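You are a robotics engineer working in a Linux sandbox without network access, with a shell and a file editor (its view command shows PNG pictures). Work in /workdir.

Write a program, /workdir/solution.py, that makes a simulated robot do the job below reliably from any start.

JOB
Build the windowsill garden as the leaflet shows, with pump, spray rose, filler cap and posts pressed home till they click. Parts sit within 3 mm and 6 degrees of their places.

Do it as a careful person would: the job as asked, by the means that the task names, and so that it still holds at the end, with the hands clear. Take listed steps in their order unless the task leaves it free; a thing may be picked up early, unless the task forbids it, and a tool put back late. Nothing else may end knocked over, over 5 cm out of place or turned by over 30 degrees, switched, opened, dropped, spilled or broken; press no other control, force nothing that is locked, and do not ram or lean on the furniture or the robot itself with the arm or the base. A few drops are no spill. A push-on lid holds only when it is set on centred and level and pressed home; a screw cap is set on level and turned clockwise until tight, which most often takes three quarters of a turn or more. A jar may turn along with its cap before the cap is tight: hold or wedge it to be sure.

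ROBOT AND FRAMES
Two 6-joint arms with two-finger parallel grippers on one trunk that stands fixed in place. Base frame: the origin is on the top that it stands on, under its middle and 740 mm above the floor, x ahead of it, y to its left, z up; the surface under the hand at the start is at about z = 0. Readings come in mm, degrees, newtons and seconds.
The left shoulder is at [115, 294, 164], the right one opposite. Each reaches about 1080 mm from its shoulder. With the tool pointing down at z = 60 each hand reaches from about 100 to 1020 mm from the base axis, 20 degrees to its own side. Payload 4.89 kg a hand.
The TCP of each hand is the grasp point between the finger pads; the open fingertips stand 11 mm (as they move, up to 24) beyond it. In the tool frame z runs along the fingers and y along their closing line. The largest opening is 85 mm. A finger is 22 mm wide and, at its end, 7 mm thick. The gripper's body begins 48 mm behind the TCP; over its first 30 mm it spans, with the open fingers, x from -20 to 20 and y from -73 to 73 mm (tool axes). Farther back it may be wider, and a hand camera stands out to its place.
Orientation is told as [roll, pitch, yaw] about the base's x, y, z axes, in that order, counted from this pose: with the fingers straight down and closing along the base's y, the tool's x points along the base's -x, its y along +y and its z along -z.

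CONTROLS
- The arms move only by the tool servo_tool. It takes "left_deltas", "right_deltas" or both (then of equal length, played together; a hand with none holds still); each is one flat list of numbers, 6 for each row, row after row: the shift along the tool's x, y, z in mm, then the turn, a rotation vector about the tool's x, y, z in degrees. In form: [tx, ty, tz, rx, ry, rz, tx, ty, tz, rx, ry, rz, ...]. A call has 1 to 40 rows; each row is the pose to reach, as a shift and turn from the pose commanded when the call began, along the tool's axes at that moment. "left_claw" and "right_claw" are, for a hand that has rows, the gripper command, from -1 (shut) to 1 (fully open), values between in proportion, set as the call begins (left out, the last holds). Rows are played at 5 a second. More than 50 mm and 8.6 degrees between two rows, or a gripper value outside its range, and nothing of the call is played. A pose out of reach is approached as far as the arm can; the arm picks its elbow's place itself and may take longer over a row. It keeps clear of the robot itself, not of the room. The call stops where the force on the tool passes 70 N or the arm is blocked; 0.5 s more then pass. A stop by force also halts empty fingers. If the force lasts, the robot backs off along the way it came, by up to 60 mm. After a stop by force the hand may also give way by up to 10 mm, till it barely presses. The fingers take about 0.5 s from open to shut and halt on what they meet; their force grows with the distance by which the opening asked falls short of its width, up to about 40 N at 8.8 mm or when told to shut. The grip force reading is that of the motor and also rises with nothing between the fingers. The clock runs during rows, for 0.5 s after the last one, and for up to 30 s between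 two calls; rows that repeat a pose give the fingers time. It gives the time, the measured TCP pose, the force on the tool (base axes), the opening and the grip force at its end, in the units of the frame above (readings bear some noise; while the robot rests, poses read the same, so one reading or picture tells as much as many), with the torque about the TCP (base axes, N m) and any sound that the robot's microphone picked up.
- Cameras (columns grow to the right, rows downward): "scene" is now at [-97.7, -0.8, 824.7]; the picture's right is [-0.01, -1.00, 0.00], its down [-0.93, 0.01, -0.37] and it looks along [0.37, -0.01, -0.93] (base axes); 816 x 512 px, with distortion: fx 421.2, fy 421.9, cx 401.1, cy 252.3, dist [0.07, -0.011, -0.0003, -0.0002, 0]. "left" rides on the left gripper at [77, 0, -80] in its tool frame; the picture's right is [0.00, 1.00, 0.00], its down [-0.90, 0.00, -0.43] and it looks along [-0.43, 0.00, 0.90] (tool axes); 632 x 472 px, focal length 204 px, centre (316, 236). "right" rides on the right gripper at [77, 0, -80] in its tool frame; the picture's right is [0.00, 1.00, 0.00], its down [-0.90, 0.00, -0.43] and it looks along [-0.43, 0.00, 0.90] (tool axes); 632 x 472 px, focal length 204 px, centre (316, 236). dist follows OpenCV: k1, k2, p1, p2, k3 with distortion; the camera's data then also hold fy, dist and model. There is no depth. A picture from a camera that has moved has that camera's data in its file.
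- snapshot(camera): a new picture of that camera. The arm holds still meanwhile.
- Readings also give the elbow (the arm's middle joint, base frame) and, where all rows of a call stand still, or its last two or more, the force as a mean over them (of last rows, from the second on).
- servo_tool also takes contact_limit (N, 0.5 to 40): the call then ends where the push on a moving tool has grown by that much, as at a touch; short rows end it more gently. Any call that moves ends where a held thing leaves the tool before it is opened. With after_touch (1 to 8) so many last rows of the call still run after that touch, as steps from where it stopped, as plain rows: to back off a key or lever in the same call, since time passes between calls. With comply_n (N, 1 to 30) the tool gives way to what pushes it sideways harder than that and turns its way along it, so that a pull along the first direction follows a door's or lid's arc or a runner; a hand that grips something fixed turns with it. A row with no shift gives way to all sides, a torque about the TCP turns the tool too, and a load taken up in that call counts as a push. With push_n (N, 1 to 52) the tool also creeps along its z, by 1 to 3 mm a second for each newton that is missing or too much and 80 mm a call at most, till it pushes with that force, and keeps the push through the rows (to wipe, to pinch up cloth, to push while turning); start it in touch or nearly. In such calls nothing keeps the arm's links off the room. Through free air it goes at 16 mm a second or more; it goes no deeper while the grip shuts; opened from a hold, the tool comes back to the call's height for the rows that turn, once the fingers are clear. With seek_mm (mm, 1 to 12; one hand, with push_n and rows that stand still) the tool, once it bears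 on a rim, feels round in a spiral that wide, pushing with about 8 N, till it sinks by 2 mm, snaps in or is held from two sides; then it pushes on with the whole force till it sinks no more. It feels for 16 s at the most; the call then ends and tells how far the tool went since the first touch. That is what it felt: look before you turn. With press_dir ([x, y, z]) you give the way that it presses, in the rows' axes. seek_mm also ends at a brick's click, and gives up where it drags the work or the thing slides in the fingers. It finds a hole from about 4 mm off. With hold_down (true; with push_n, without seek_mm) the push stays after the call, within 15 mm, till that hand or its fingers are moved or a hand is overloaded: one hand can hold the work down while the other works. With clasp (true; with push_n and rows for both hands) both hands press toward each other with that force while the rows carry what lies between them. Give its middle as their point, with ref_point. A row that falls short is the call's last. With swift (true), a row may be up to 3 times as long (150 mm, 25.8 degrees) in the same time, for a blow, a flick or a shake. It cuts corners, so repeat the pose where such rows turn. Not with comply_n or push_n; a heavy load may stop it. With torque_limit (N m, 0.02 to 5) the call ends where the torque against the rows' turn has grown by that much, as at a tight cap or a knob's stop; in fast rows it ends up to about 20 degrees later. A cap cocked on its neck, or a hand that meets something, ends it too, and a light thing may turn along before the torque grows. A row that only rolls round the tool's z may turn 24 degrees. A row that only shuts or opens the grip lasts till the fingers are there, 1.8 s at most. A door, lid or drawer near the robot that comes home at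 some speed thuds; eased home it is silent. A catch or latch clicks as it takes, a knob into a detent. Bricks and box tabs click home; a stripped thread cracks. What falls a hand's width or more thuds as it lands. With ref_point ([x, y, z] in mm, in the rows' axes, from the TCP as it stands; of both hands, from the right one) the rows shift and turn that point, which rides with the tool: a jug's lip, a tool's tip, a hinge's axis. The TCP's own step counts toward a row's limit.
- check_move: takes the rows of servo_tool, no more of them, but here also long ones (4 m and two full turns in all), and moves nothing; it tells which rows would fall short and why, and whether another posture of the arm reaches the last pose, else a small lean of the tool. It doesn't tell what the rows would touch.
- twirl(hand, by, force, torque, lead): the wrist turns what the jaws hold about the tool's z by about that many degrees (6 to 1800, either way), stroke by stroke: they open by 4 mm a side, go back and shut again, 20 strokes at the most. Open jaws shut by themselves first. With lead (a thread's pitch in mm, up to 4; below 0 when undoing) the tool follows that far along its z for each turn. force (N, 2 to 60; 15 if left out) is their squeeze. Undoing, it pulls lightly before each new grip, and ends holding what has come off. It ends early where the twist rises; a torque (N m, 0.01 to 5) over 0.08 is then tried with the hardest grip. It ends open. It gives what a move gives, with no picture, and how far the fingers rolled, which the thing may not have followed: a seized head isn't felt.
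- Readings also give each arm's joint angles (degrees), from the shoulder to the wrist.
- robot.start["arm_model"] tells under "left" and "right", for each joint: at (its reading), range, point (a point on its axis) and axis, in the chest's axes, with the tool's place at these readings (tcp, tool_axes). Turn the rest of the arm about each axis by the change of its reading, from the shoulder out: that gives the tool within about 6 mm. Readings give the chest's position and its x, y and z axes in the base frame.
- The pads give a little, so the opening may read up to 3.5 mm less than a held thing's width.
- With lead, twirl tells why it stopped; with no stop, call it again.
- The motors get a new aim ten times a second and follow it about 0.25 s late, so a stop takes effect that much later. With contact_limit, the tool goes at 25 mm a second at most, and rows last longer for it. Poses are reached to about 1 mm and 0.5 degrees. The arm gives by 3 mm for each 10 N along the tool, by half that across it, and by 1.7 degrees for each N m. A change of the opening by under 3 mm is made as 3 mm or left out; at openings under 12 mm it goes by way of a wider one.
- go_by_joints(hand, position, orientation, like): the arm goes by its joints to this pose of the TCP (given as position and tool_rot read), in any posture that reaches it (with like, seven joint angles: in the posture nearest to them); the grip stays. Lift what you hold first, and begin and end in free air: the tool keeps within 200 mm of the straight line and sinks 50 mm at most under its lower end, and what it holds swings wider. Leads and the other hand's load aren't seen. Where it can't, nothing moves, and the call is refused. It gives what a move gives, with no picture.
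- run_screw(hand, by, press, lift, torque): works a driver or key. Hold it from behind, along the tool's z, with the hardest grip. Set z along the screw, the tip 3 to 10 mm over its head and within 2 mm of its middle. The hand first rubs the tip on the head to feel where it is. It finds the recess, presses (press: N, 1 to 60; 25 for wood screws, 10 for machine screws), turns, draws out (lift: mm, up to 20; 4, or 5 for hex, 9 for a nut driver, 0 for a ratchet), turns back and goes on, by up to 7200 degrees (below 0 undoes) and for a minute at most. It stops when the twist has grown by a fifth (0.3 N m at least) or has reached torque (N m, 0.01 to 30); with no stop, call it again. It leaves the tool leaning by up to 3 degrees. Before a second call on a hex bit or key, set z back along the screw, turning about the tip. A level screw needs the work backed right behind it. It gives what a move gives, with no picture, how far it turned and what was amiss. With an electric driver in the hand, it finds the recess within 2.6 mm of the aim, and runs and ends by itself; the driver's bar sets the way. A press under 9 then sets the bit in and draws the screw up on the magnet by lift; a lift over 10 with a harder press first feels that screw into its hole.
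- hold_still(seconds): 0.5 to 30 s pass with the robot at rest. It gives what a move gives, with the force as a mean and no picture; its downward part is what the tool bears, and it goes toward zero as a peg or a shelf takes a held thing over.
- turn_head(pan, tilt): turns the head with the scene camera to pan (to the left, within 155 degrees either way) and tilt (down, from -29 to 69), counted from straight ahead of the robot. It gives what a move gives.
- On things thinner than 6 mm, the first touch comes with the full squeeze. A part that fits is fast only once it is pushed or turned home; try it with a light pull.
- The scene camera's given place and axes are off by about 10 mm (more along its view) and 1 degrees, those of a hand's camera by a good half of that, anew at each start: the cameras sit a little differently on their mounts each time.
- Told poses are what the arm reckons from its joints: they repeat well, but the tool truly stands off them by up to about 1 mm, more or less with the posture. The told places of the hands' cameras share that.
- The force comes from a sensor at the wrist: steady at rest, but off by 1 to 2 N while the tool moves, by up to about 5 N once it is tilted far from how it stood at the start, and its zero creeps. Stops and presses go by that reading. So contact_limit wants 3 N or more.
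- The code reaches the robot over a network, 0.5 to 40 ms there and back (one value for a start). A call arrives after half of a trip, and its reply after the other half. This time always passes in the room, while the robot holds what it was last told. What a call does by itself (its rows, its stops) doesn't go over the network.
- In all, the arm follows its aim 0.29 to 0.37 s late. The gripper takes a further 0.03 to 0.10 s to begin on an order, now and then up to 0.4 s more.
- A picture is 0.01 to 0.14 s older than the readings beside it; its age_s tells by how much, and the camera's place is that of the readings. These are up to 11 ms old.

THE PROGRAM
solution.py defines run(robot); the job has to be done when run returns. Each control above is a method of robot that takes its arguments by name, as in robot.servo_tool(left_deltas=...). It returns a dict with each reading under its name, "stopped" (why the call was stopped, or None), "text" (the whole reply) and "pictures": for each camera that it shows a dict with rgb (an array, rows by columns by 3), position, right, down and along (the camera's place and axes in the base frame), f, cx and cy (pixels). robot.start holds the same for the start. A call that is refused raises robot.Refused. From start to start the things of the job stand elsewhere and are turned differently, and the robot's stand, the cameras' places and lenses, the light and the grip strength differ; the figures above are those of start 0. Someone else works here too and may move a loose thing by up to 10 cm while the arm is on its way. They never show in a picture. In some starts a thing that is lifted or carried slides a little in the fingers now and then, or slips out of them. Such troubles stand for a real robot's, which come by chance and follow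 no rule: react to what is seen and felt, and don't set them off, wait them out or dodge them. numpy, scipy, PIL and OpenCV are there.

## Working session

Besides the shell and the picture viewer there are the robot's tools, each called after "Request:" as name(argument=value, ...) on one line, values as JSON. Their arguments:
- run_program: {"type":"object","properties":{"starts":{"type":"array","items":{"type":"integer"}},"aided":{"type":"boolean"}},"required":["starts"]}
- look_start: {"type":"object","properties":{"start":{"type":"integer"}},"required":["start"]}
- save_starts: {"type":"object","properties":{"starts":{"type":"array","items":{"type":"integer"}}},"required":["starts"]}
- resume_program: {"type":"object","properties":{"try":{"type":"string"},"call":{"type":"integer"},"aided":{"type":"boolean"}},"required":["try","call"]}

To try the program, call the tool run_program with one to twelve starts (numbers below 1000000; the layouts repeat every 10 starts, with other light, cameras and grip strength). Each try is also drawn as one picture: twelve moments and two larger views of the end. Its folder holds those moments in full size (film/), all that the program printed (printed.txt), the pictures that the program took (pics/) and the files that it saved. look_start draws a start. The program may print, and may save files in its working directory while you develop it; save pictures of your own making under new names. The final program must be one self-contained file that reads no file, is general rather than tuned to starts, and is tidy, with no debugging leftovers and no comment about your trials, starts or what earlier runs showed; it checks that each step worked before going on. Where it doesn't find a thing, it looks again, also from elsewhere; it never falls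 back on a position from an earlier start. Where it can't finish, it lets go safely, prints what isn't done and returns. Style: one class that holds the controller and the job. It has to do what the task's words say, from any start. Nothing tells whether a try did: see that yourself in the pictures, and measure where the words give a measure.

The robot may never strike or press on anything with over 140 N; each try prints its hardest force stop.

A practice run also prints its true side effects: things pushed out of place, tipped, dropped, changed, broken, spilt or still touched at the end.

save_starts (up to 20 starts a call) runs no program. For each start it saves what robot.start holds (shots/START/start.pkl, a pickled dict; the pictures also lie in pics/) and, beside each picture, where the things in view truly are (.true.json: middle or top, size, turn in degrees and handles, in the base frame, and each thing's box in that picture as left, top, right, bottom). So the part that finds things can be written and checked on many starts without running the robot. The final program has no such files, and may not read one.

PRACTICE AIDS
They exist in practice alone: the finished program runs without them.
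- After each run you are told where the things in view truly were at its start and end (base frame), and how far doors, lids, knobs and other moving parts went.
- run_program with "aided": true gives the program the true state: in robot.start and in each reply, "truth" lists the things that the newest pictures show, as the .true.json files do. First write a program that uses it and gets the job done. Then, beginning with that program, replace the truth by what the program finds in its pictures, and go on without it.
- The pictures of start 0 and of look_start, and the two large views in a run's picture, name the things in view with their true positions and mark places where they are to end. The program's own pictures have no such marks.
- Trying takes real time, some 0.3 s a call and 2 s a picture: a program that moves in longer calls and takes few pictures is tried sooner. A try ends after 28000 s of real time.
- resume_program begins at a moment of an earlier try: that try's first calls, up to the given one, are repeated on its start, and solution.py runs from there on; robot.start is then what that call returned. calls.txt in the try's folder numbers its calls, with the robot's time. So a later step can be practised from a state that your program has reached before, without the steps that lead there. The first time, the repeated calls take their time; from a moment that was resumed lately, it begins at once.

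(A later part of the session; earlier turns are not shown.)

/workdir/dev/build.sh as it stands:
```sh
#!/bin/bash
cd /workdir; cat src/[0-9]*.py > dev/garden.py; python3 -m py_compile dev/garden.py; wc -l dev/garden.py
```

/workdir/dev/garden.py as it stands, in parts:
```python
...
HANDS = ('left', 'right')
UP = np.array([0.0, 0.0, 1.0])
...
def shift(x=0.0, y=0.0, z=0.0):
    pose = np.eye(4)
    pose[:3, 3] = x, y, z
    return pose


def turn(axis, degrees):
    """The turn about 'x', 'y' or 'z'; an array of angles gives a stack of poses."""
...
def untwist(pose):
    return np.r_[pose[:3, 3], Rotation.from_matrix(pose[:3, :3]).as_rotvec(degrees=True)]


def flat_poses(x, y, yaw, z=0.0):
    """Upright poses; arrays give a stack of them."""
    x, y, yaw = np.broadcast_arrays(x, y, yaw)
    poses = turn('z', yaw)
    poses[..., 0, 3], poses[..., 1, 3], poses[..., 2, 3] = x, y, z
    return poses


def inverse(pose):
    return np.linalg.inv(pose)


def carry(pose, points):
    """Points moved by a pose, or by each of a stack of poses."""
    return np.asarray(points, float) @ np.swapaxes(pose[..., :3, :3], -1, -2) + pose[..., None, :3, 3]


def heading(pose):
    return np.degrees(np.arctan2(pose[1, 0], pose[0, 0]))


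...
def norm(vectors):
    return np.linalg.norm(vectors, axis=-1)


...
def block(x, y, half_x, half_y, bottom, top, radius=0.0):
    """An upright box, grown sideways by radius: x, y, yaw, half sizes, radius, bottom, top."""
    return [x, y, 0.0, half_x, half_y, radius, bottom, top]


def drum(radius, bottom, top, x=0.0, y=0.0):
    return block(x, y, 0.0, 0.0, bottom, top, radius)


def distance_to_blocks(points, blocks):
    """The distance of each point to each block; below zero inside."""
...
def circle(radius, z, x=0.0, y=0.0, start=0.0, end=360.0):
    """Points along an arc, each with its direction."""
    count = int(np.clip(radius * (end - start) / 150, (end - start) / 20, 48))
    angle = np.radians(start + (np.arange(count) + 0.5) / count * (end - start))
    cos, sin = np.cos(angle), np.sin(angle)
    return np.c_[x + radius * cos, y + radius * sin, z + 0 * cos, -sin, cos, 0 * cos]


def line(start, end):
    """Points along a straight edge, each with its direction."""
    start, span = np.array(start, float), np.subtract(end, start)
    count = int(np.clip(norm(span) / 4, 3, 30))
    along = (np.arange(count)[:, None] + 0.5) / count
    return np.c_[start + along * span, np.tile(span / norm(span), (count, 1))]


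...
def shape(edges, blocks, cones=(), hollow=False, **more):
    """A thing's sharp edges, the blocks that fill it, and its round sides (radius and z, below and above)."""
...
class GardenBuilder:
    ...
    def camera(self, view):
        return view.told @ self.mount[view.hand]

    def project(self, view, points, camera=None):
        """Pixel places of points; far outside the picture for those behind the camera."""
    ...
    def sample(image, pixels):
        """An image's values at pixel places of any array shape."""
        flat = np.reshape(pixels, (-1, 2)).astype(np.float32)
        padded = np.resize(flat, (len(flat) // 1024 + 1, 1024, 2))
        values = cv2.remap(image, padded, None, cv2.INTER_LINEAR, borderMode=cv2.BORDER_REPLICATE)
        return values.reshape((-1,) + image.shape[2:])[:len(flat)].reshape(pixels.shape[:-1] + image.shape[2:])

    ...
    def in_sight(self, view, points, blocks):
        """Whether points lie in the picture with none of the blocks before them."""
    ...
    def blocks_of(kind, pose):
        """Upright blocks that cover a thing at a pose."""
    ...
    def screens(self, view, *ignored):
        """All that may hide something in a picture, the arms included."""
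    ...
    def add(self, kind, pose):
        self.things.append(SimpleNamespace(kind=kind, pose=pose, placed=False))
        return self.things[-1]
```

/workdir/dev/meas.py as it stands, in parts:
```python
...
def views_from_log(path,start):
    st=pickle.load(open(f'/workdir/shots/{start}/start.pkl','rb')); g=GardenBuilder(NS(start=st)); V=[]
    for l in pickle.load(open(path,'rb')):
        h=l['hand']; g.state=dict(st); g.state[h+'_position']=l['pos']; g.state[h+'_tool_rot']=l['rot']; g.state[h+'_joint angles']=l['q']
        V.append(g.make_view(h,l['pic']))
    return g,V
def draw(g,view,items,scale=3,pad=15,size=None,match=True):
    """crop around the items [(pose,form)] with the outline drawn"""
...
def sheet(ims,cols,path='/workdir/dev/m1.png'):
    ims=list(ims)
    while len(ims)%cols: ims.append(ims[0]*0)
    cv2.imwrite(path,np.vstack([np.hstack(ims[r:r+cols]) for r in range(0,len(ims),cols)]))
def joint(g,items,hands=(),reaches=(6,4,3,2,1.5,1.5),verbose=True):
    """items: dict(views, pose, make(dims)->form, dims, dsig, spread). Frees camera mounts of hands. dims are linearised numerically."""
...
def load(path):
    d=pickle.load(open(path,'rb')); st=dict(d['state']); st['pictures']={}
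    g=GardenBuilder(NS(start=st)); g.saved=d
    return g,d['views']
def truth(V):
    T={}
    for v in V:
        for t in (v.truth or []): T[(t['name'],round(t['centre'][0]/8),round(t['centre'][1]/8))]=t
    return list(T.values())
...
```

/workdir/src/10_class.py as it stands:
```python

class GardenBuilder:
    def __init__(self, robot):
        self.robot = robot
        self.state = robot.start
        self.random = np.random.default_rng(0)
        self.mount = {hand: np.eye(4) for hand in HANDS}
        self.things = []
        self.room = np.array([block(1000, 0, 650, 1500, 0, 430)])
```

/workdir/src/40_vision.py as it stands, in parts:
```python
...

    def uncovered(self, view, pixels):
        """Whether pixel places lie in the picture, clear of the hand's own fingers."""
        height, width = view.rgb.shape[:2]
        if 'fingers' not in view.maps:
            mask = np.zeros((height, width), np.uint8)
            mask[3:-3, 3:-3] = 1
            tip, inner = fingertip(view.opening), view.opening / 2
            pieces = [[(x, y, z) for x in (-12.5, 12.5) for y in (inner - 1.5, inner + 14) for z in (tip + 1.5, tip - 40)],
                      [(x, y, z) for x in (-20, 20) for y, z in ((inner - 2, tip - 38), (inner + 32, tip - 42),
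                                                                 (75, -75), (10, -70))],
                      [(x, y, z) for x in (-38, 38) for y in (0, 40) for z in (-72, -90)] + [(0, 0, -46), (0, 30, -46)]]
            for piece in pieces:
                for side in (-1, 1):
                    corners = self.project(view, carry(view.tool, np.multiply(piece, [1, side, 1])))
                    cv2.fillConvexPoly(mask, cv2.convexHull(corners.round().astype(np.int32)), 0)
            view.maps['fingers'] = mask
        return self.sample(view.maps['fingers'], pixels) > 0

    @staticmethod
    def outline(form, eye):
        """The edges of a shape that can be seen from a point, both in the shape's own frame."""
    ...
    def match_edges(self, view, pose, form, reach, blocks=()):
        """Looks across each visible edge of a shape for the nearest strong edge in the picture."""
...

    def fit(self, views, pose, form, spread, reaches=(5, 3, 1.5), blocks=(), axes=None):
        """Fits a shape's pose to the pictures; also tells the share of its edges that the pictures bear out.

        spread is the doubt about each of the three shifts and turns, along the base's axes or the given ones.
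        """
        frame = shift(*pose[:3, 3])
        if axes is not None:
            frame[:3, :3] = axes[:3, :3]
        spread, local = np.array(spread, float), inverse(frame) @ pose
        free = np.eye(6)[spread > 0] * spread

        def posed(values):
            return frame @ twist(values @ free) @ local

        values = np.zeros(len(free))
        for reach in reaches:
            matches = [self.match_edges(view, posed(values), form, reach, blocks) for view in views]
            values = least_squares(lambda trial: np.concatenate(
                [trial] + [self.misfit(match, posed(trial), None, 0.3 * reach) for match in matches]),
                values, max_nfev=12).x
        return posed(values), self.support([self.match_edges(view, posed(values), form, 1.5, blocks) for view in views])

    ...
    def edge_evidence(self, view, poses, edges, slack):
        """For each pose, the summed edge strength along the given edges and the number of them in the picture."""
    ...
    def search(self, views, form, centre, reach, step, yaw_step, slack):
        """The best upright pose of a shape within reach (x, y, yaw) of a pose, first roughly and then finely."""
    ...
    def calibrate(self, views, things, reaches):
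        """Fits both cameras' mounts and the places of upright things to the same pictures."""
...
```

View /workdir/dev/m1.png

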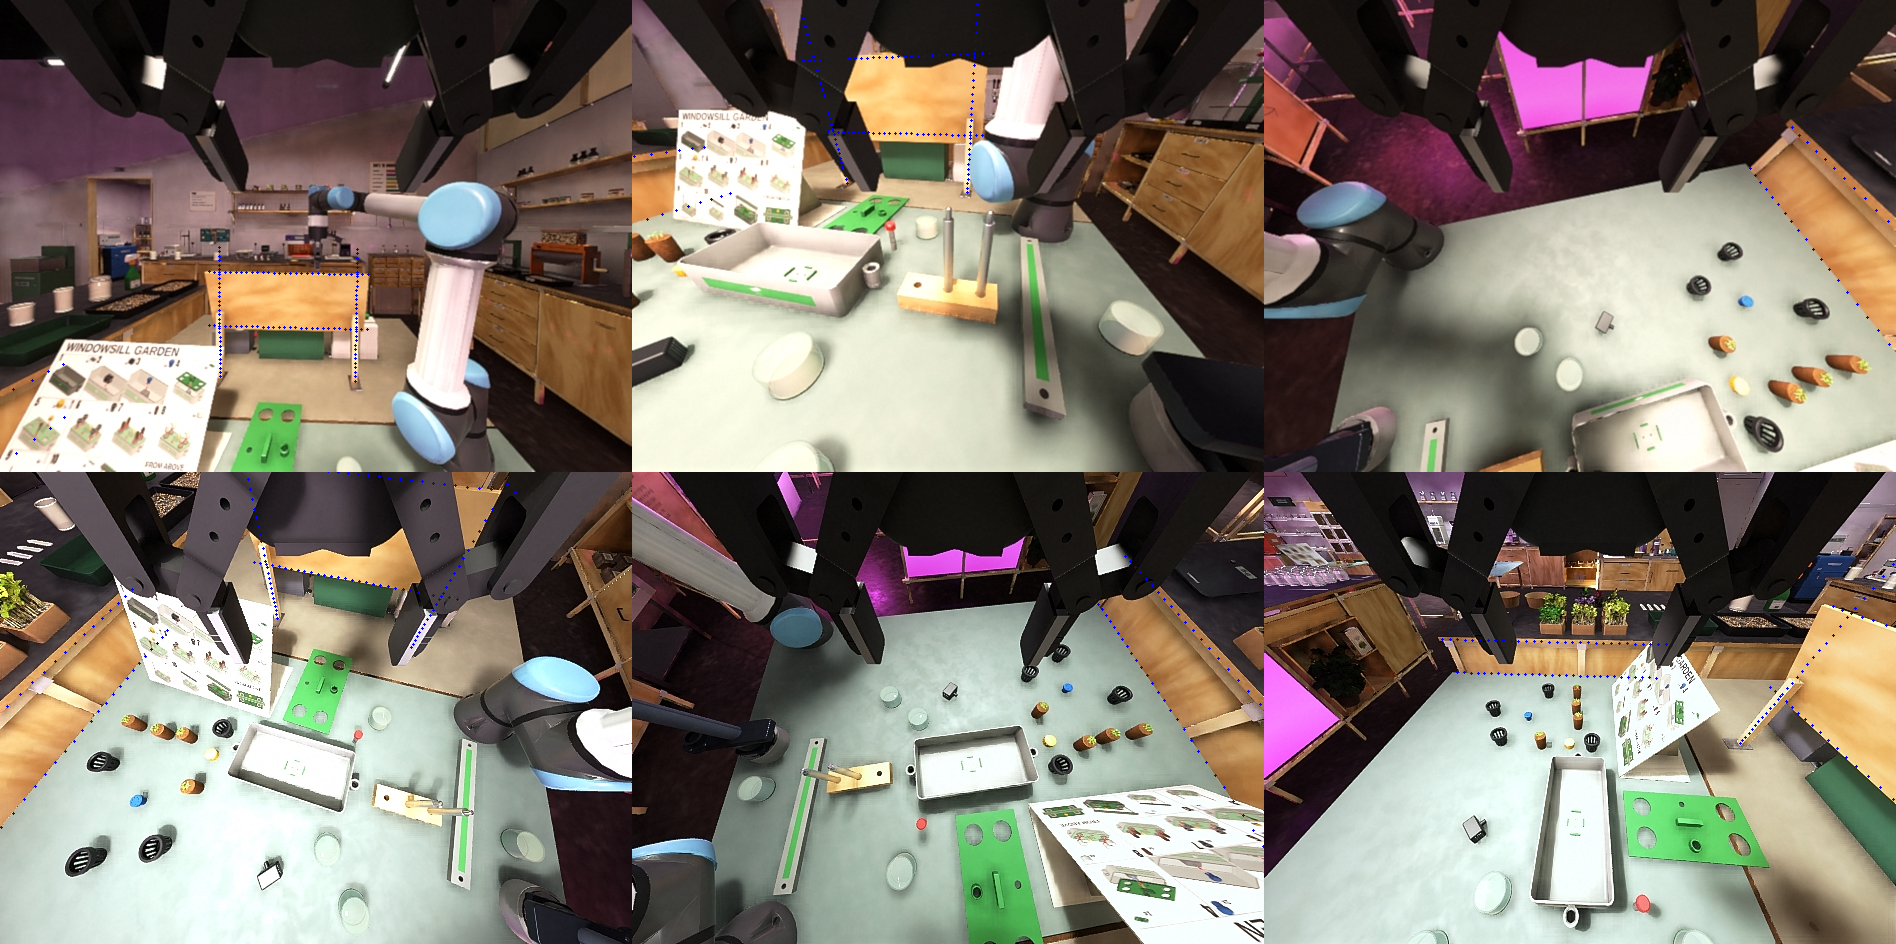

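```bash
cd /workdir/dev && cat > t5.py <<'E'
from meas import *
g,V=views_from_log('/workdir/runs/006_start3/log.pkl',3); g.mount=pickle.load(open('mount3.pkl','rb'))
_,W=load('/workdir/runs/008_start3/views.pkl')
th=pickle.load(open('cal3.pkl','rb'))[1]; T=th[0].pose; Lf=th[2].pose
def quad(a,y0,z0,y1,z1):
    c=np.array([[-a,y0,z0],[a,y0,z0],[a,y1,z1],[-a,y1,z1]]); return shape([line(c[k-1],c[k]) for k in range(4)],[drum(1,-9,-8)],hollow=True)
def leaf(a,y1,z1): return quad(a,0,0,y1,z1)
def table(a,y0,y1): return quad(a,y0,0,y1,0)
z6=np.full(6,1e-3)
items=[dict(name='board',views=[V[20],V[13],W[5],W[4],W[0]],pose=T.copy(),make=quad,dims=[292,505,195,490,400],dsig=np.array([10,20,10,30,10.]),spread=z6),
 dict(name='leaf',views=[V[20],V[13],W[5],W[4],W[0],W[2],W[6],W[7]],pose=Lf.copy(),make=leaf,dims=[210,134,265],dsig=np.array([3,10,5.]),spread=np.array([10,10,1e-3,1e-3,1e-3,3])),
 dict(name='table',views=W,pose=T.copy(),make=table,dims=[625,-605,350],dsig=np.array([5,5,5.]),spread=np.array([5,1e-3,1e-3,1e-3,1e-3,1]))]
joint(g,items,reaches=(9,7,5,3,2,1.5,1.5)); print(T[:2,3],heading(T))
sheet([draw(g,v,[(it['pose'],it['make'](*it['dims']))],size=(450,330),pad=10) for it in items for v in it['views'][:4]],4)
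E
python3 t5.py
```

```text
board [ 539.2 -141.2   -0. ] 178.81 [289.18 547.91 168.69 477.26 406.7 ]
leaf [ 869.7 -267.4    0. ] 176.81 [212.71 150.71 266.6 ]
table [ 538.7 -141.2   -0. ] 178.94 [ 625.85 -606.54  345.34]
[ 539.18335466 -141.21227496] 178.80543117513633
```

View /workdir/dev/m1.png

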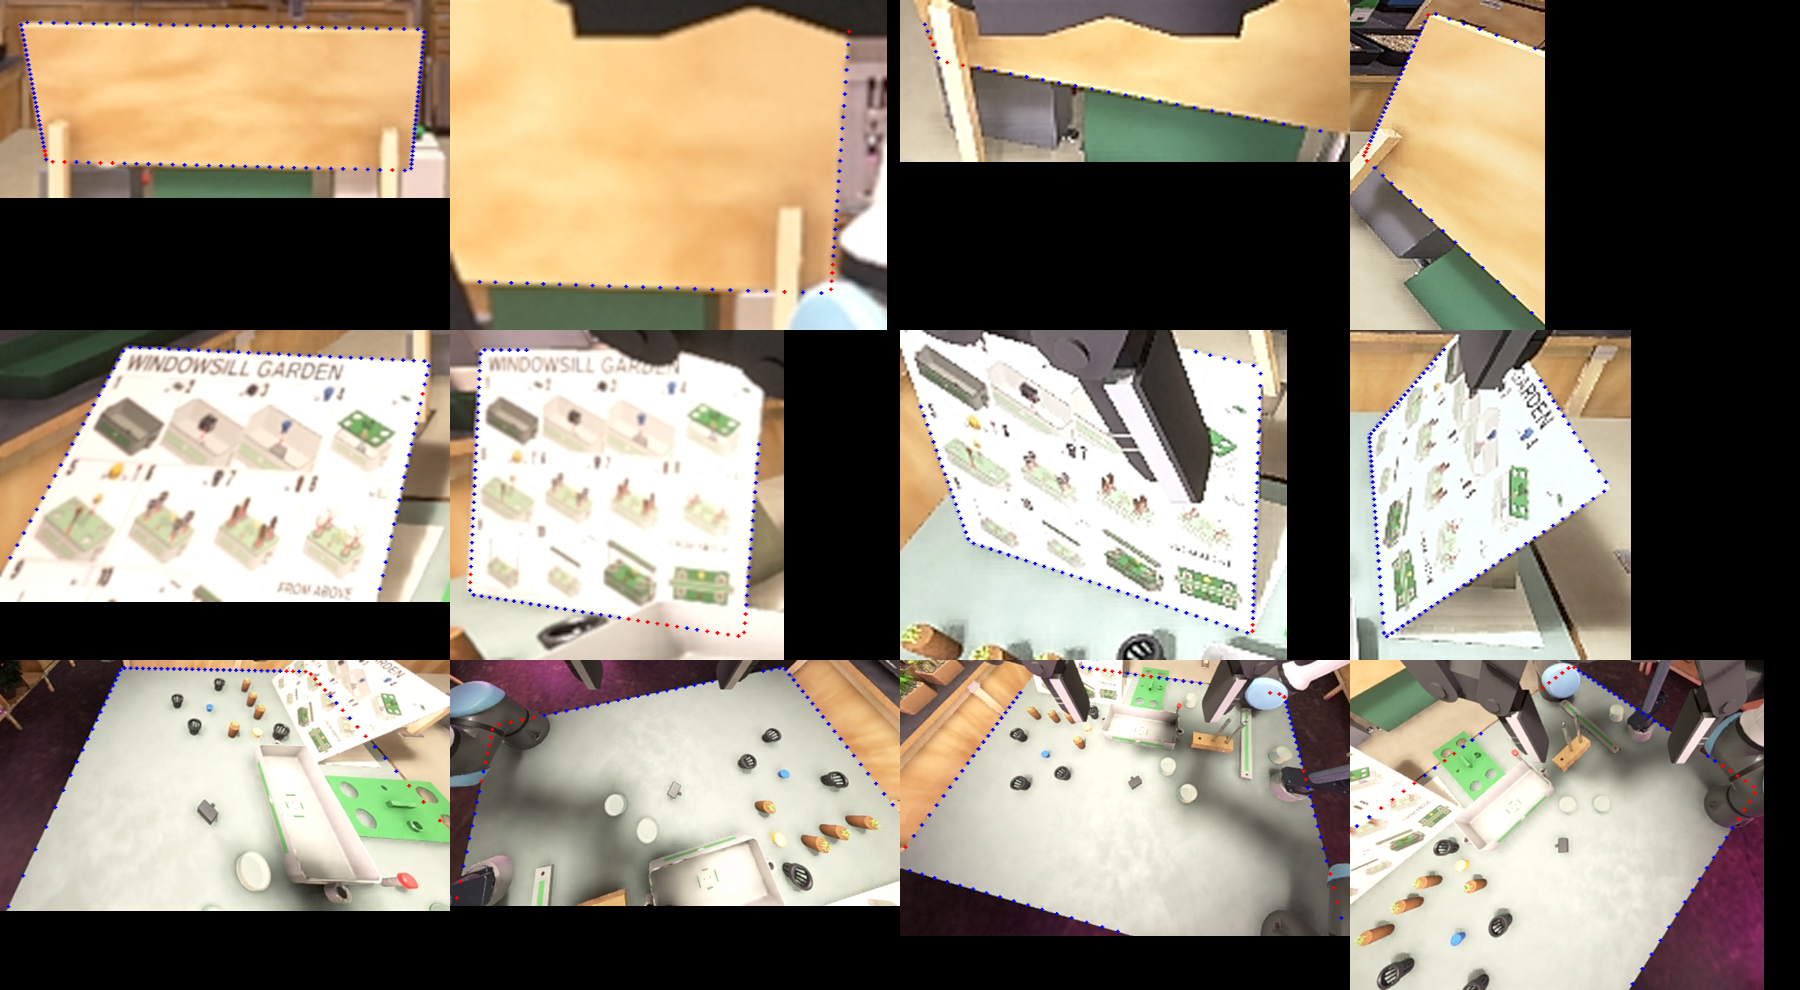

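```bash
cd /workdir/dev
cat > t4.py <<'E'
from meas import *
from collections import Counter
import json,glob
for s in range(10):
    g,V=load(f'/workdir/runs/008_start{s}/views.pkl')
    T=truth(V)
    print(s,dict(Counter(t['name'].split()[-1] for t in T)))
    for t in T:
        if t['name'].split()[-1] not in ('basket','pod','dome','deck','bar','dipstick') and s in(0,3): print('    ',t)
E
python3 t4.py | cut -c1-260
```

```text
0 {'deck': 1, 'basket': 4, 'pod': 4, 'dome': 4, 'dipstick': 1, 'bar': 1, 'pump': 1}
     {'name': 'small pump', 'centre': [484.0, 41.0, 16.0], 'size': [44.0, 32.0, 40.0], 'yaw': -137.0, 'tilt': 90, 'foot_top_z': [0.0, 32.0]}
1 {'deck': 1, 'basket': 4, 'pod': 4, 'dome': 4, 'dipstick': 1, 'bar': 1, 'pump': 1}
2 {'deck': 1, 'basket': 4, 'pod': 4, 'dome': 4, 'dipstick': 1, 'bar': 1, 'rose': 1, 'pump': 1}
3 {'deck': 1, 'basket': 4, 'pod': 4, 'dome': 4, 'dipstick': 1, 'bar': 1, 'pump': 1}
     {'name': 'small pump', 'centre': [524.0, 79.0, 16.0], 'size': [44.0, 32.0, 40.0], 'yaw': 45.0, 'tilt': 90, 'foot_top_z': [0.0, 32.0]}
4 {'deck': 1, 'basket': 4, 'pod': 4, 'dome': 4, 'dipstick': 1, 'bar': 1, 'pump': 1, 'rose': 1}
5 {'deck': 1, 'basket': 4, 'pod': 4, 'dome': 4, 'pump': 1, 'rose': 1, 'cap': 1, 'dipstick': 1, 'bar': 1}
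6 {'deck': 1, 'basket': 4, 'pod': 4, 'dome': 4, 'dipstick': 1, 'bar': 1, 'pump': 1}
7 {'deck': 1, 'basket': 4, 'pod': 4, 'dome': 4, 'dipstick': 1, 'bar': 1, 'pump': 1}
8 {'deck': 1, 'basket': 4, 'pod': 4, 'dome': 4, 'dipstick': 1, 'bar': 1, 'pump': 1, 'rose': 1}
9 {'deck': 1, 'basket': 4, 'pod': 4, 'dome': 4, 'dipstick': 1, 'bar': 1, 'pump': 1, 'rose': 1}
```

```bash
cd /workdir/dev && cat > t6.py <<'E'
from meas import *
import matplotlib; matplotlib.use('Agg'); import matplotlib.pyplot as plt
E
python3 t6.py 2>&1 | tail -1
cat > t6.py <<'E'
from meas import *
def ring(r,z,n=8): a=np.arange(n)*2*np.pi/n; return np.c_[r*np.cos(a),r*np.sin(a),np.full(n,z)]
SP={'basket':ring(21.5,40),'pod':np.r_[ring(11,45,6),ring(5,20,3)],'dipstick':ring(3,62,3),'rose':ring(6,20,4),'cap':ring(7,10,4),'pump':ring(7,16,4),'dome':ring(15,25,6),'deck':ring(55,12,2),'bar':np.c_[np.linspace(-120,120,7),np.zeros(7),np.full(7,16)]}
COL={'basket':(0,0,0),'pod':(20,80,140),'dipstick':(0,0,255),'rose':(255,0,0),'cap':(0,200,220),'pump':(90,90,90),'dome':(255,0,255),'deck':(0,160,0),'bar':(0,255,0),'table':(255,255,0)}
D={k:[] for k in COL}
for s in range(10):
    g,V=load(f'/workdir/runs/008_start{s}/views.pkl'); g.mount,g.things=pickle.load(open(f'cal{s}.pkl','rb')); T=truth(V); tank=g.things[0].pose
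    X,Y=np.meshgrid(np.arange(-600,600,40.),np.arange(-580,330,40.)); TP=carry(tank,np.c_[X.ravel(),Y.ravel(),0*X.ravel()])
    for v in V:
        scr=g.screens(v); ok=g.in_sight(v,TP,scr); L=np.log(v.rgb.astype(np.float32)+12)
        t=g.sample(L,g.project(v,TP[ok])); un=t.max(1)<np.log(245+12); ref=np.median((t-t.mean(1,keepdims=True))[un],0); lev=np.median(t.mean(1))
        D['table']+=list((t-ref-lev)[::12])
        for th in T:
            k=th['name'].split()[-1]; P=carry(flat_poses(*th['centre'][:2],th['yaw']),SP[k]); 
            ok=g.in_sight(v,P,g.screens(v,g.things[1]))
            if ok.all() and norm(P[0]-g.camera(v)[:3,3])<750: D[k]+=list(g.sample(L,g.project(v,P))-ref-lev)
im=np.full((700,1400,3),255,np.uint8)
for k,d in D.items():
    d=np.array(d); a=d[:,0]-d[:,1]; b=d[:,2]-(d[:,0]+d[:,1])/2; l=d.mean(1)
    print(k,len(d),*[np.percentile(x,[3,25,50,75,97]).round(2) for x in (a,b,l)])
    for x,y,z in zip(a,b,l): cv2.circle(im,(int(350+x*220),int(350-y*220)),1,COL[k],-1); cv2.circle(im,(int(1050+x*220),int(150-z*220)),1,COL[k],-1)
cv2.imwrite('m1.png',im)
E
python3 t6.py
```

```text
ModuleNotFoundError: No module named 'matplotlib'
basket 1552 [-0.02  0.05  0.08  0.11  0.29] [-0.09 -0.01  0.02  0.05  0.13] [-1.87 -1.36 -1.12 -0.85 -0.27]
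pod 1728 [-0.06  0.28  0.46  0.51  0.7 ] [-0.98 -0.76 -0.69 -0.62 -0.5 ] [-1.18 -0.77 -0.43 -0.26  0.01]
dipstick 156 [0.66 1.04 1.22 1.43 1.63] [-0.88 -0.76 -0.63 -0.52 -0.33] [-0.99 -0.57 -0.37 -0.23 -0.05]
rose 120 [-0.77 -0.71 -0.66 -0.6  -0.53] [0.85 0.9  0.92 0.96 1.06] [-0.33 -0.23 -0.19 -0.13  0.05]
cap 28 [0.07 0.1  0.12 0.16 0.19] [-1.19 -1.05 -0.91 -0.84 -0.7 ] [0.02 0.08 0.15 0.18 0.23]
pump 228 [0.06 0.08 0.11 0.13 0.17] [-0.01  0.01  0.03  0.05  0.09] [-1.27 -1.12 -0.96 -0.69  0.14]
dome 1026 [-0.08 -0.06 -0.04 -0.02  0.02] [-0.03 -0.01  0.    0.01  0.03] [-0.21  0.    0.07  0.14  0.29]
deck 100 [-0.73 -0.71 -0.67 -0.61 -0.29] [-0.32 -0.29 -0.27 -0.24 -0.13] [-0.57 -0.39 -0.31 -0.23  0.22]
bar 126 [-0.64 -0.57 -0.53 -0.47 -0.2 ] [-0.31 -0.29 -0.28 -0.27 -0.12] [-1.3  -0.4  -0.29 -0.2  -0.03]
table 2467 [-0.05 -0.01  0.    0.02  0.22] [-0.22 -0.01 -0.    0.01  0.05] [-0.85 -0.18 -0.    0.1   0.28]
```

View /workdir/dev/m1.png

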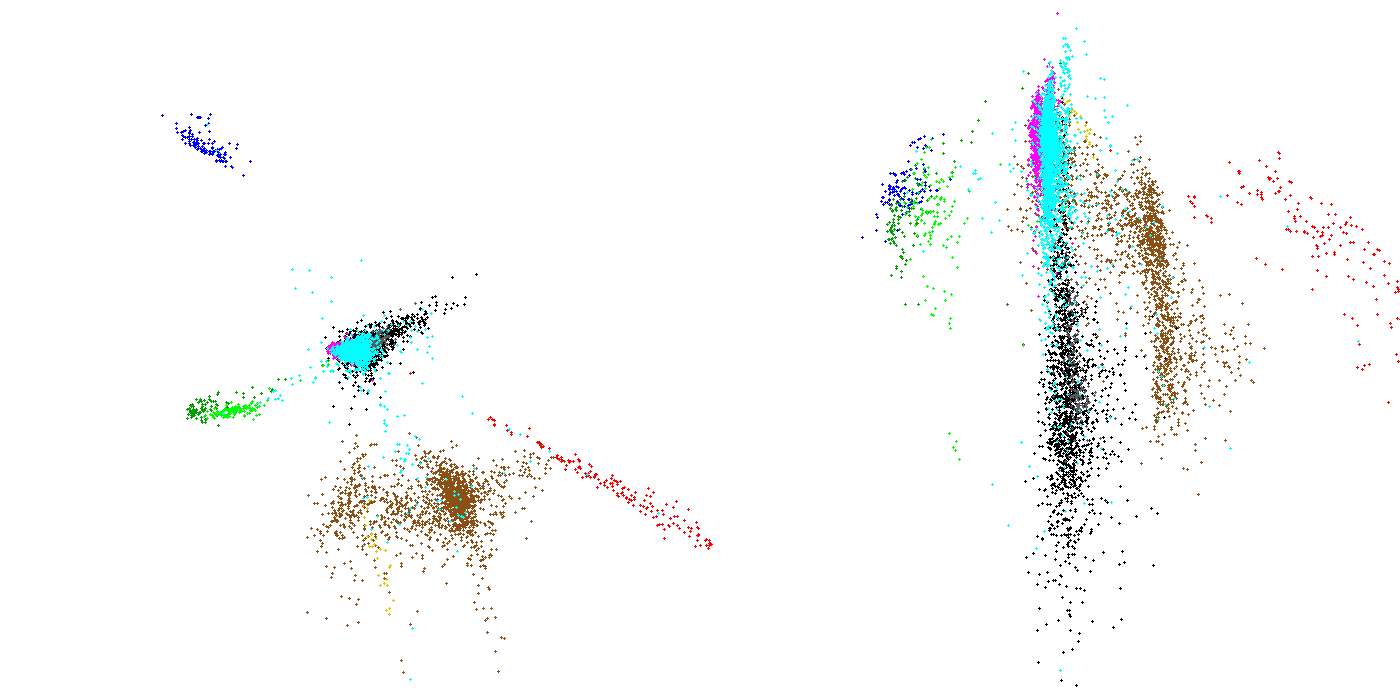

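```bash
cd /workdir && cat > src/07_shapes.py <<'E'


def circle(radius, z, x=0.0, y=0.0, start=0.0, end=360.0):
    """Points along an arc, each with its direction."""
    count = int(np.clip(radius * (end - start) / 150, (end - start) / 20, 48))
    angle = np.radians(start + (np.arange(count) + 0.5) / count * (end - start))
    cos, sin = np.cos(angle), np.sin(angle)
    return np.c_[x + radius * cos, y + radius * sin, z + 0 * cos, -sin, cos, 0 * cos]


def line(start, end):
    """Points along a straight edge, each with its direction."""
    start, span = np.array(start, float), np.subtract(end, start)
    count = int(np.clip(norm(span) / 3, 3, 30))
    along = (np.arange(count)[:, None] + 0.5) / count
    return np.c_[start + along * span, np.tile(span / norm(span), (count, 1))]


def rectangle(half_x, half_y, z, corner=1.0, x=0.0, y=0.0):
    """The straight parts of a level rectangle."""
    a, b = half_x - corner, half_y - corner
    edges = [line([x - a, y + side * half_y, z], [x + a, y + side * half_y, z]) for side in (-1, 1)]
    edges += [line([x + side * half_x, y - b, z], [x + side * half_x, y + b, z]) for side in (-1, 1)]
    return np.concatenate(edges)


def cuboid(half_x, half_y, bottom, top, corner=1.0):
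    uprights = [line([a * half_x, b * half_y, bottom + corner], [a * half_x, b * half_y, top - corner])
                for a in (-1, 1) for b in (-1, 1)]
    return np.concatenate([rectangle(half_x, half_y, z, corner) for z in (bottom, top)] + uprights)


def shape(edges, blocks=(), cones=(), **more):
    """A thing as it stands upright on the origin.

    edges are its sharp edges, blocks fill it, cones are its round sides (radius and z, below and above).
    paint spans the part of it that has its colour, marks are the edges by which it is searched for, and
    rests are the turns that lay it down in the ways it can rest. A hollow thing hides none of its edges.
    """
    blocks = list(blocks)
    for low_radius, bottom, high_radius, top in cones:
        slices = int(abs(high_radius - low_radius) / 1.5) + 1
        radii, levels = np.linspace(low_radius, high_radius, slices + 1), np.linspace(bottom, top, slices + 1)
        blocks += [drum(min(radii[k:k + 2]), levels[k], levels[k + 1]) for k in range(slices)]
    edges = np.concatenate(edges)
    form = SimpleNamespace(edges=edges, blocks=np.array(blocks, float), cones=cones, hollow=False, colour=None,
                           paint=edges, marks=edges, rests=[], count=1, round=bool(cones))
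    vars(form).update(more)
    form.paint = form.paint[:, :3]
    form.middle = form.paint.mean(0)
    form.stances = [np.eye(4)] + [
        shift(*-carry(rest, [form.middle])[0, :2], -carry(rest, edges[:, :3])[:, 2].min()) @ rest for rest in form.rests]
    return form
E
cat > src/08_parts.py <<'E'


def tank_shape():
    """The label is on the side toward -y."""
    edges = [rectangle(140, 70, 68, 14), rectangle(137.4, 67.4, 68, 12)]
    blocks = [block(0, 0, 140, 70, 0, 3)]
    for side in (-1, 1):
        edges += [circle(12.5, 50, side * 153, 0, -40 - side * 90, 220 - side * 90), circle(7, 50, side * 153)]
        for wall in (-1.2, 1.2):
            edges += [line([side * 24 + wall, -10, 7], [side * 24 + wall, 10, 7]),
                      line([-6, side * 19 + wall, 7], [6, side * 19 + wall, 7])]
        blocks += [block(0, side * 68.5, 136, 1.5, 0, 68), block(side * 138.5, 0, 1.5, 66, 0, 68),
                   drum(12.5, 15, 50, side * 153)]
    marks = np.r_[rectangle(138.7, 68.7, 68, 14)[1::4], circle(8, 50, 153)[::5], circle(8, 50, -153)[::5]]
    return shape(edges, blocks, marks=marks, colour='green', paint=np.r_[line([-100, -70.5, 25], [100, -70.5, 25]),
                                                                         line([-100, -70.5, 47], [100, -70.5, 47])])


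def deck_shape():
    """The dipstick's hole is toward -y, the filler neck toward y."""
    holes = [circle(21, 12, x, y) for x, y in POD_PLACES]
    edges = [rectangle(140, 70, 12), circle(6.5, 12, 0, -44), circle(9.5, 22, 0, 44), rectangle(26.5, 6, 32)]
    blocks = [block(0, 0, 140, 70, 0, 12), block(0, 0, 26.5, 6, 12, 32), drum(11, 12, 22, 0, 44)]
    return shape(edges + holes, blocks, marks=np.r_[edges[0][2::5], np.concatenate(holes)[::4]], colour='green',
                 paint=edges[0])


def leaflet_shape():
    """The sheet's foot lies along x; it leans back toward y."""
    corners = np.array([[-211, 0, 0], [211, 0, 0], [211, 150.7, 266], [-211, 150.7, 266]], float)
    edges = np.concatenate([line(corners[k - 1], corners[k]) for k in range(4)])
    blocks = [block(0, (z * 0.566 + 193) / 2, 211, (193 - z * 0.566) / 2, z, z + 19) for z in np.arange(14) * 19]
    return shape([edges], blocks, marks=edges[1::3], hollow=True)


def table_shape():
    """The table with what adjoins it: a bench with plants at one end, and a leaning board behind it."""
    blocks = [block(-925, 0, 300, 1500, 0, 165), block(-1000, 0, 250, 1500, 165, 330),
              block(-250, 640, 20, 25, 0, 240), block(250, 640, 20, 25, 0, 240), block(0, 1100, 600, 400, 0, 200)]
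    blocks += [block(0, 690 - (z - 140) * 0.3, 292, 18, z, z + 42) for z in range(160, 400, 42)]
    return shape([rectangle(625, 476, 0, 20)], blocks, hollow=True)


def turned_shape(cones, lines=(), lean=0.0, painted=0, **more):
    """A round thing. lean is how its axis slopes when it lies; its colour begins with the cone painted."""
    rims = [[circle(cone[0], cone[1]), circle(cone[2], cone[3])] for cone in cones]
    edges = [rims[0][0]] * (len(cones) > 1) + rims[-1] + [circle(*rim) for rim in lines]
    return shape(edges, cones=cones, paint=np.concatenate(sum(rims[painted:], [])),
                 rests=[turn('y', 90 - lean), turn('y', 180)], **more)


POD_PLACES = [(x, y) for x in (-98, 98) for y in (-33, 33)]
SHAPES = {
    'table': table_shape(), 'tank': tank_shape(), 'deck': deck_shape(), 'leaflet': leaflet_shape(),
    'holder': shape([cuboid(75, 25, 0, 32)] + [circle(6.1, 32, x) for x in (-50, 0, 50)], [block(0, 0, 75, 25, 0, 32)],
                    marks=cuboid(75, 25, 0, 32)[::4]),
    'bar': shape([cuboid(166, 19, 0, 16), rectangle(140, 6.8, 16), circle(4.2, 16, -153), circle(4.2, 16, 153)],
                 [block(0, 0, 166, 19, 0, 16)], colour='green', paint=rectangle(140, 6.8, 16),
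                 marks=np.r_[rectangle(166, 19, 16)[::2], rectangle(140, 6.8, 16)[::2]]),
    'post': shape([circle(6.9, 18), circle(6.9, 140), circle(2.5, 155)], cones=[(5.5, 0, 5.5, 18), (6.9, 18, 6.9, 140),
                  (3.7, 140, 3.7, 153)], rests=[turn('y', 90)], count=2),
    'pump': shape([cuboid(22, 16, 0, 30), circle(5, 40)], [block(0, 0, 22, 16, 0, 30)], [(5, 30, 5, 40)], colour='black',
                  paint=cuboid(22, 16, 0, 30), rests=[turn('x', 90), turn('y', 90)], round=False),
    'rose': turned_shape([(9.3, 0, 9.3, 16.5), (14, 16.5, 14, 22.7)], lean=16, colour='blue',
                         blocks=[drum(11, 22, 25)]),
    'cap': turned_shape([(15.4, 0, 15.4, 17.5)], colour='yellow'),
    'dipstick': turned_shape([(5.9, 0, 5.9, 56), (10.5, 56, 10.5, 68)], lean=4.7, painted=1, colour='red'),
    'basket': turned_shape([(15, 0, 18.5, 33.7), (24.25, 33.7, 24.25, 45.5)], [(19.9, 45.5)], 15, colour='black', count=4),
    'pod': turned_shape([(13.3, 0, 16.7, 52.4)], lean=3.7, colour='brown', count=4, blocks=[drum(10, 52, 64)]),
    'dome': turned_shape([(27.6, 0, 27.6, 43)], count=4)}
SMALL_PARTS = ('rose', 'dipstick', 'cap', 'pod', 'basket', 'pump', 'dome')

# Ranges of red over green, of blue over both, and of brightness, as logarithms of ratios to the table's.
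COLOURS = {'blue': [(-3, 0.1), (0.35, 3), (-3, 3)], 'green': [(-3, -0.2), (-1, 0.0), (-3, 3)],
           'red': [(0.65, 3), (-3, 0), (-3, 3)], 'yellow': [(-0.2, 0.38), (-3, -0.35), (-0.25, 3)],
           'brown': [(-0.1, 0.8), (-1.3, -0.35), (-3, -0.1)], 'black': [(-0.12, 0.6), (-0.25, 0.4), (-9, -0.45)]}
MAST = np.array([drum(45, 0, 70), block(-27, -10, 97, 35, 60, 100)]
                + [drum(22, z, z + 40, -14 - (z - 80) * 0.2) for z in range(100, 900, 40)])
E
cat > src/45_detect.py <<'E'

    # ------------------------------------------------------------------ finding things

    def balance(self, views, table):
        """Takes the table's colour as each camera sees it."""
        grid = carry(table.pose, [(x, y, 0) for x in range(-600, 601, 40) for y in range(-440, 441, 40)])
        for hand in HANDS:
            seen = np.concatenate([self.sample(view.rgb, self.project(view, grid[self.in_sight(view, grid, ())]))
                                   for view in views if view.hand == hand])
            tone = np.log(seen[seen.max(1) < max(245, np.percentile(seen.max(1), 20))] + 12.0)
            self.table_tone[hand] = np.median(tone - tone.mean(1, keepdims=True), 0)

    def tint(self, view, colour):
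        """How much each pixel looks like a colour, from 0 to 1."""
        if 'tones' not in view.maps:
            red, green, blue = np.moveaxis(np.log(cv2.GaussianBlur(view.rgb, (0, 0), 0.6) + 12.0)
                                           - self.table_tone[view.hand], -1, 0).astype(np.float32)
            light = (red + green + blue) / 3
            size = int(view.focal[0] * 90 / max(self.camera(view)[2, 3] - 30, 90)) | 1
            ground = cv2.morphologyEx(cv2.blur(light, (5, 5)), cv2.MORPH_CLOSE, np.ones((size, size), np.uint8))
            view.maps['tones'] = red - green, blue - (red + green) / 2, light - ground
        if colour not in view.maps:
            view.maps[colour] = np.prod([np.clip(np.minimum(tone - low, high - tone) / 0.2 + 0.5, 0, 1)
                                         for tone, (low, high) in zip(view.maps['tones'], COLOURS[colour])], 0)
        return view.maps[colour]

    def fill(self, view, pose, form):
        """How much more of its colour lies within a shape's outline than just around it."""
        pixels = self.project(view, carry(pose, form.paint))
        band = int(np.clip(np.ptp(pixels, axis=0).min() / 6, 2, 8))
        low = np.clip(pixels.min(0) - band - 2, 0, view.rgb.shape[1::-1]).astype(int)
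        high = np.clip(pixels.max(0) + band + 3, 0, view.rgb.shape[1::-1]).astype(int)
        if (high - low).min() < 3:
            return 0.0
        window = np.s_[low[1]:high[1], low[0]:high[0]]
        inside = np.zeros(high[::-1] - low[::-1], np.uint8)
        cv2.fillConvexPoly(inside, cv2.convexHull(((pixels - low) * 8).astype(np.int32)), 1, cv2.LINE_8, 3)
        around = cv2.dilate(inside, np.ones((2 * band + 1,) * 2, np.uint8)) - inside
        tint, clear = self.tint(view, form.colour)[window], self.unhidden(view)[window]
        inside, around = inside * clear, around * clear
        return float((tint * inside).sum() / (inside.sum() + 1.0) - (tint * around).sum() / (around.sum() + 1.0))

    def witnesses(self, views, pose, form, *ignored):
        """The nearest few views that show most of a shape."""
        points = carry(pose, (form.paint[::len(form.paint) // 12 + 1] + form.middle) / 2 + UP)
        ranges = [norm(self.camera(view)[:3, 3] - points.mean(0)) for view in views]
        found = [(distance, view) for distance, view in sorted(zip(ranges, views), key=lambda pair: pair[0])
                 if self.in_sight(view, points, self.screens(view, *ignored)).mean() > 0.6]
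        return [view for distance, view in found[:4] if distance < 1.7 * found[0][0]]

    def settle(self, views, pose, form, *ignored, reaches=(4, 2.5, 1.5)):
        """Fits a resting shape to the pictures; gives its pose and how well they bear it out."""
        spin = 0 if form.round and abs(pose[2, 2]) > 0.99 else 8
        pose, support = self.fit(views, pose, form, (6, 6, 0, 0, 0, spin), reaches, ignored)
        if form.colour is None:
            return pose, support
        return pose, (support + np.mean([self.fill(view, pose, form) for view in views])) / 2

    def hints(self, views, form, stance, places):
        """For places on the table, how much the best few pictures speak for a shape there."""
        middle = carry(stance, [form.middle])[0]
        evidence = []
        for view in views:
            eye = self.camera(view)[:3, 3]
            near = self.in_sight(view, places + middle, ()) & (norm(places - eye) < 2 * eye[2] + 100)
            if near.any():
                values = np.zeros(len(places))
                if form.colour:
                    spots = places[near, None] + middle + np.r_[np.eye(3), -np.eye(3)] * 0.4 * np.ptp(form.paint, axis=0).min()
                    values[near] = self.sample(self.tint(view, form.colour), self.project(view, spots)).mean(1)
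                else:
                    toward = np.degrees(np.arctan2(*(eye - places[near]).T[1::-1]))
                    edges = self.outline(form, np.array([400.0, 0, 500]))[::2]
                    values[near] = self.edge_evidence(view, flat_poses(*places[near].T[:2], toward, places[0, 2]),
                                                      edges, 1)[0] / len(edges)
                evidence.append(values)
        return np.sort(evidence + [np.zeros(len(places))], 0)[-min(3, len(evidence)):].mean(0)

    def sightings(self, views, kind, places, stances, ignored=()):
        """The poses that a kind of part may have among the places, with their scores, best first."""
        form, found = SHAPES[kind], []
        for stance in stances:
            rating = self.hints(views, form, stance, places)
            for _ in range(form.count + 5):
                if rating.max(initial=0) < (0.3 if form.colour else 0.1):
                    break
                near = norm(places - places[rating.argmax()])
                peak = (near < 25) & (rating > 0.8 * rating.max())
                place = np.average(places[peak], 0, rating[peak]) if form.colour else places[rating.argmax()]
                rating[near < 30] = 0
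                seeing = self.witnesses(views, shift(*place) @ stance, form, *ignored)
                if not seeing:
                    continue
                poses = (shift(*place) @ stance)[None]
                if not form.round or abs(stance[2, 2]) < 0.99:
                    poses = flat_poses(*place[:2], np.arange(0, 360, 15), place[2]) @ stance
                    poses = poses[np.argsort([-sum(self.fill(view, pose, form) for view in seeing) for pose in poses])[:4]]
                found.append(max((self.settle(seeing, pose, form, *ignored)[::-1] for pose in poses), key=lambda one: one[0]))
        return sorted(found, key=lambda one: -one[0])
E
python3 - <<'E'
import re
p='/workdir/src/40_vision.py'; s=open(p).read()
s=s.replace('''    def uncovered(self, view, pixels):
        """Whether pixel places lie in the picture, clear of the hand's own fingers."""
''','''    def unhidden(self, view):
        """The mask of the pixels that are clear of the hand's own fingers."""
''')
s=s.replace('''        return self.sample(view.maps['fingers'], pixels) > 0
''','''        return view.maps['fingers']

    def uncovered(self, view, pixels):
        return self.sample(self.unhidden(view), pixels) > 0
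''')
s=s.replace("def fit(self, views, pose, form, spread, reaches=(5, 3, 1.5), blocks=(), axes=None):","def fit(self, views, pose, form, spread, reaches=(5, 3, 1.5), ignored=(), axes=None):")
s=s.replace('''        values = np.zeros(len(free))
        for reach in reaches:
            matches = [self.match_edges(view, posed(values), form, reach, blocks) for view in views]
''','''        def matched(values, reach):
            return [self.match_edges(view, posed(values), form, reach, blocks) for view, blocks in zip(views, screens)]

        values, screens = np.zeros(len(free)), [self.screens(view, *ignored) for view in views]
        for reach in reaches:
            matches = matched(values, reach)
''')
s=s.replace("self.support([self.match_edges(view, posed(values), form, 1.5, blocks) for view in views])","self.support(matched(values, 1.5))")
open(p,'w').write(s)
p='/workdir/src/10_class.py'; s=open(p).read()
s=s.replace("        self.things = []\n","        self.table_tone = {}\n        self.things = []\n"); open(p,'w').write(s)
E
dev/build.sh; cd dev; cat > t7.py <<'E'
from meas import *
import time
NAME={'basket':'slotted basket','pod':'cress pod','dome':'growing dome','pump':'small pump'}
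for s in map(int,sys.argv[1:]):
    g,V=load(f'/workdir/runs/008_start{s}/views.pkl'); g.mount,g.things=pickle.load(open(f'cal{s}.pkl','rb')); T=truth(V); t0=time.time()
    tank,deck,leaf=g.things
    leaf.pose,r=g.search(V,SHAPES['leaflet'],leaf.pose,(30,30,6),10,3,3)
    tp,r=g.search(V,SHAPES['table'],tank.pose@shift(0,-130),(60,60,6),15,2,3); table=g.add('table',tp)
    sup=g.calibrate(V,g.things,(4,3,2,1.5)); g.balance(V,table)
    bp,rb=g.search(V,SHAPES['bar'],table.pose,(620,480,90),16,6,4); bar=g.add('bar',bp); bar.pose,sb=g.settle(g.witnesses(V,bp,SHAPES['bar'],bar),bp,SHAPES['bar'],bar)
    hp,rh=g.search(V,SHAPES['holder'],table.pose,(620,480,90),14,10,3); ho=g.add('holder',hp); ho.pose,sh=g.settle(g.witnesses(V,hp,SHAPES['holder'],ho),hp,SHAPES['holder'],ho)
    tb=[t for t in T if t['name']=='lamp bar'][0]
    print(s,'table',untwist(inverse(tank.pose)@table.pose)[[0,1,5]].round(1),'bar',round(rb,2),round(sb,2),(bar.pose[:2,3]-tb['centre'][:2]).round(1),'holder',round(rh,2),round(sh,2),untwist(inverse(tank.pose)@ho.pose)[[0,1,5]].round(0),round(time.time()-t0))
    places=carry(table.pose,[(x,y,0) for x in range(-620,621,5) for y in range(-470,471,5)])
    places=places[distance_to_blocks(places+10*UP,np.concatenate([MAST[:1]]+[g.blocks_of(t.kind,t.pose) for t in g.things])).min(1)>8]
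    for k in SMALL_PARTS:
        t0=time.time(); F=g.sightings(V,k,places,SHAPES[k].stances[1:2] if k=='pump' else SHAPES[k].stances[:1]); out=[]
        for sc,p in F:
            c=carry(p,[SHAPES[k].middle])[0]; d=[(norm(c[:2]-t['centre'][:2]),t['name'].split()[-1]) for t in T]; d=min(d)
            out.append(f"{sc:.2f}:"+((f"{d[0]:.1f}" if d[1]==k else d[1]) if d[0]<25 else 'x'))
        print('   ',k,*out,f'{time.time()-t0:.0f}s')
E
export OMP_NUM_THREADS=1; python3 t7.py 0 1 > o1 2>&1 & python3 t7.py 3 6 > o2 2>&1; wait; cat o1 o2
```

```text
867 dev/garden.py
0 table [   1.2 -130.7   -0. ] bar 0.3 0.13 [769. 738.] holder 0.33 0.86 [275. -19. -10.] 22
    rose 0.84:x 0.22:x 0.21:x 0.21:x 0.17:x 0s
    dipstick 0.70:1.1 0.20:x 0s
    cap 0.70:x 0.47:pod 0.26:x 0.07:x 0.05:x 0s
    pod 0.82:0.5 0.82:1.0 0.79:0.8 0.76:0.8 0.19:x 0.17:x 0.13:x 0.12:x 1s
    basket 0.80:0.8 0.77:1.0 0.77:1.3 0.74:1.0 0.54:pump 0.31:x 0.27:x 0.23:x 1s
    pump 0.75:6.3 0.63:basket 0.60:basket 0.60:basket 0.58:basket 0.33:x 2s
    dome 0.77:0.8 0.77:0.9 0.73:0.2 0.67:1.5 0.53:basket 0.44:basket 0.42:basket 0.40:basket 0.39:pump 2s
1 table [  -0. -130.    0.] bar 0.32 0.17 [ 107.5 -248.2] holder 0.33 0.87 [291.  25.   2.] 21
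    rose 0.86:x 0.23:x 0s
    dipstick 0.79:0.4 0.26:x 0.26:x 0.24:x 0.20:x 0.19:x 0s
    cap 0.78:x 0.33:x 0.28:x 0.27:x 0.22:x 0.21:pod 0s
    pod 0.76:1.6 0.38:x 0.29:x 0.23:x 0.22:x 0.21:x 0.18:x 0.17:x 0.14:x 1s
    basket 0.81:0.9 0.80:1.1 0.79:0.8 0.79:1.1 0.61:pump 0.44:16.3 0.39:16.7 0.37:19.8 1s
    pump 0.77:5.3 0.65:basket 0.60:basket 0.58:basket 0.54:basket 0.53:12.7 2s
    dome 0.72:1.2 0.67:2.7 0.67:1.5 0.66:0.5 0.49:basket 0.48:pump 0.47:basket 0.44:basket 0.40:basket 2s
3 table [ 6.0e-01 -1.3e+02  1.0e-01] bar 0.34 0.82 [-1.2 -0.6] holder 0.33 0.83 [283.  -5.   1.] 22
    rose 0.79:x 0.26:x 0.17:x 0s
    dipstick 0.69:1.1 0.13:x 0s
    cap 0.33:x 0.32:x 0.31:x 0.22:x 0.20:x 0.13:x 0s
    pod 0.84:0.8 0.83:1.4 0.83:0.8 0.83:1.0 0.16:x 0.15:x 0.14:x 0.13:x 0.13:x 1s
    basket 0.78:1.5 0.76:1.5 0.76:1.4 0.76:0.8 0.51:pump 0.45:18.9 0.32:23.0 0.13:x 1s
    pump 0.63:basket 0.61:basket 0.60:basket 0.58:basket 0.50:x 0.38:x 2s
    dome 0.79:1.0 0.74:0.5 0.70:1.2 0.68:2.2 0.47:basket 0.45:basket 0.42:basket 0.41:basket 0.36:pump 2s
6 table [   1.  -122.4   -0. ] bar 0.29 0.14 [822.8 766.2] holder 0.33 0.83 [274.  18.   6.] 21
    rose 0.84:x 0.19:x 0.18:x 0.16:x 0.15:x 0s
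    dipstick 0.75:0.2 0.21:x 0.21:x 0.19:x 0.14:x 0.13:x 0s
    cap 0.71:x 0.35:x 0.34:x 0.33:x 0.33:x 0s
    pod 0.85:0.6 0.85:0.2 0.84:0.7 0.80:0.8 0.35:x 0.16:x 0.13:x 0.12:x 0.09:x 1s
    basket 0.82:0.4 0.72:0.5 0.68:3.6 0.68:2.7 0.35:x 0.29:x 0.28:x 0.28:x 1s
    pump 0.66:basket 0.63:basket 0.62:basket 0.58:basket 0.40:x 2s
    dome 0.80:0.8 0.70:1.8 0.69:0.5 0.51:basket 0.50:basket 0.49:pod 0.47:basket 0.46:basket 0.44:pod 2s
```

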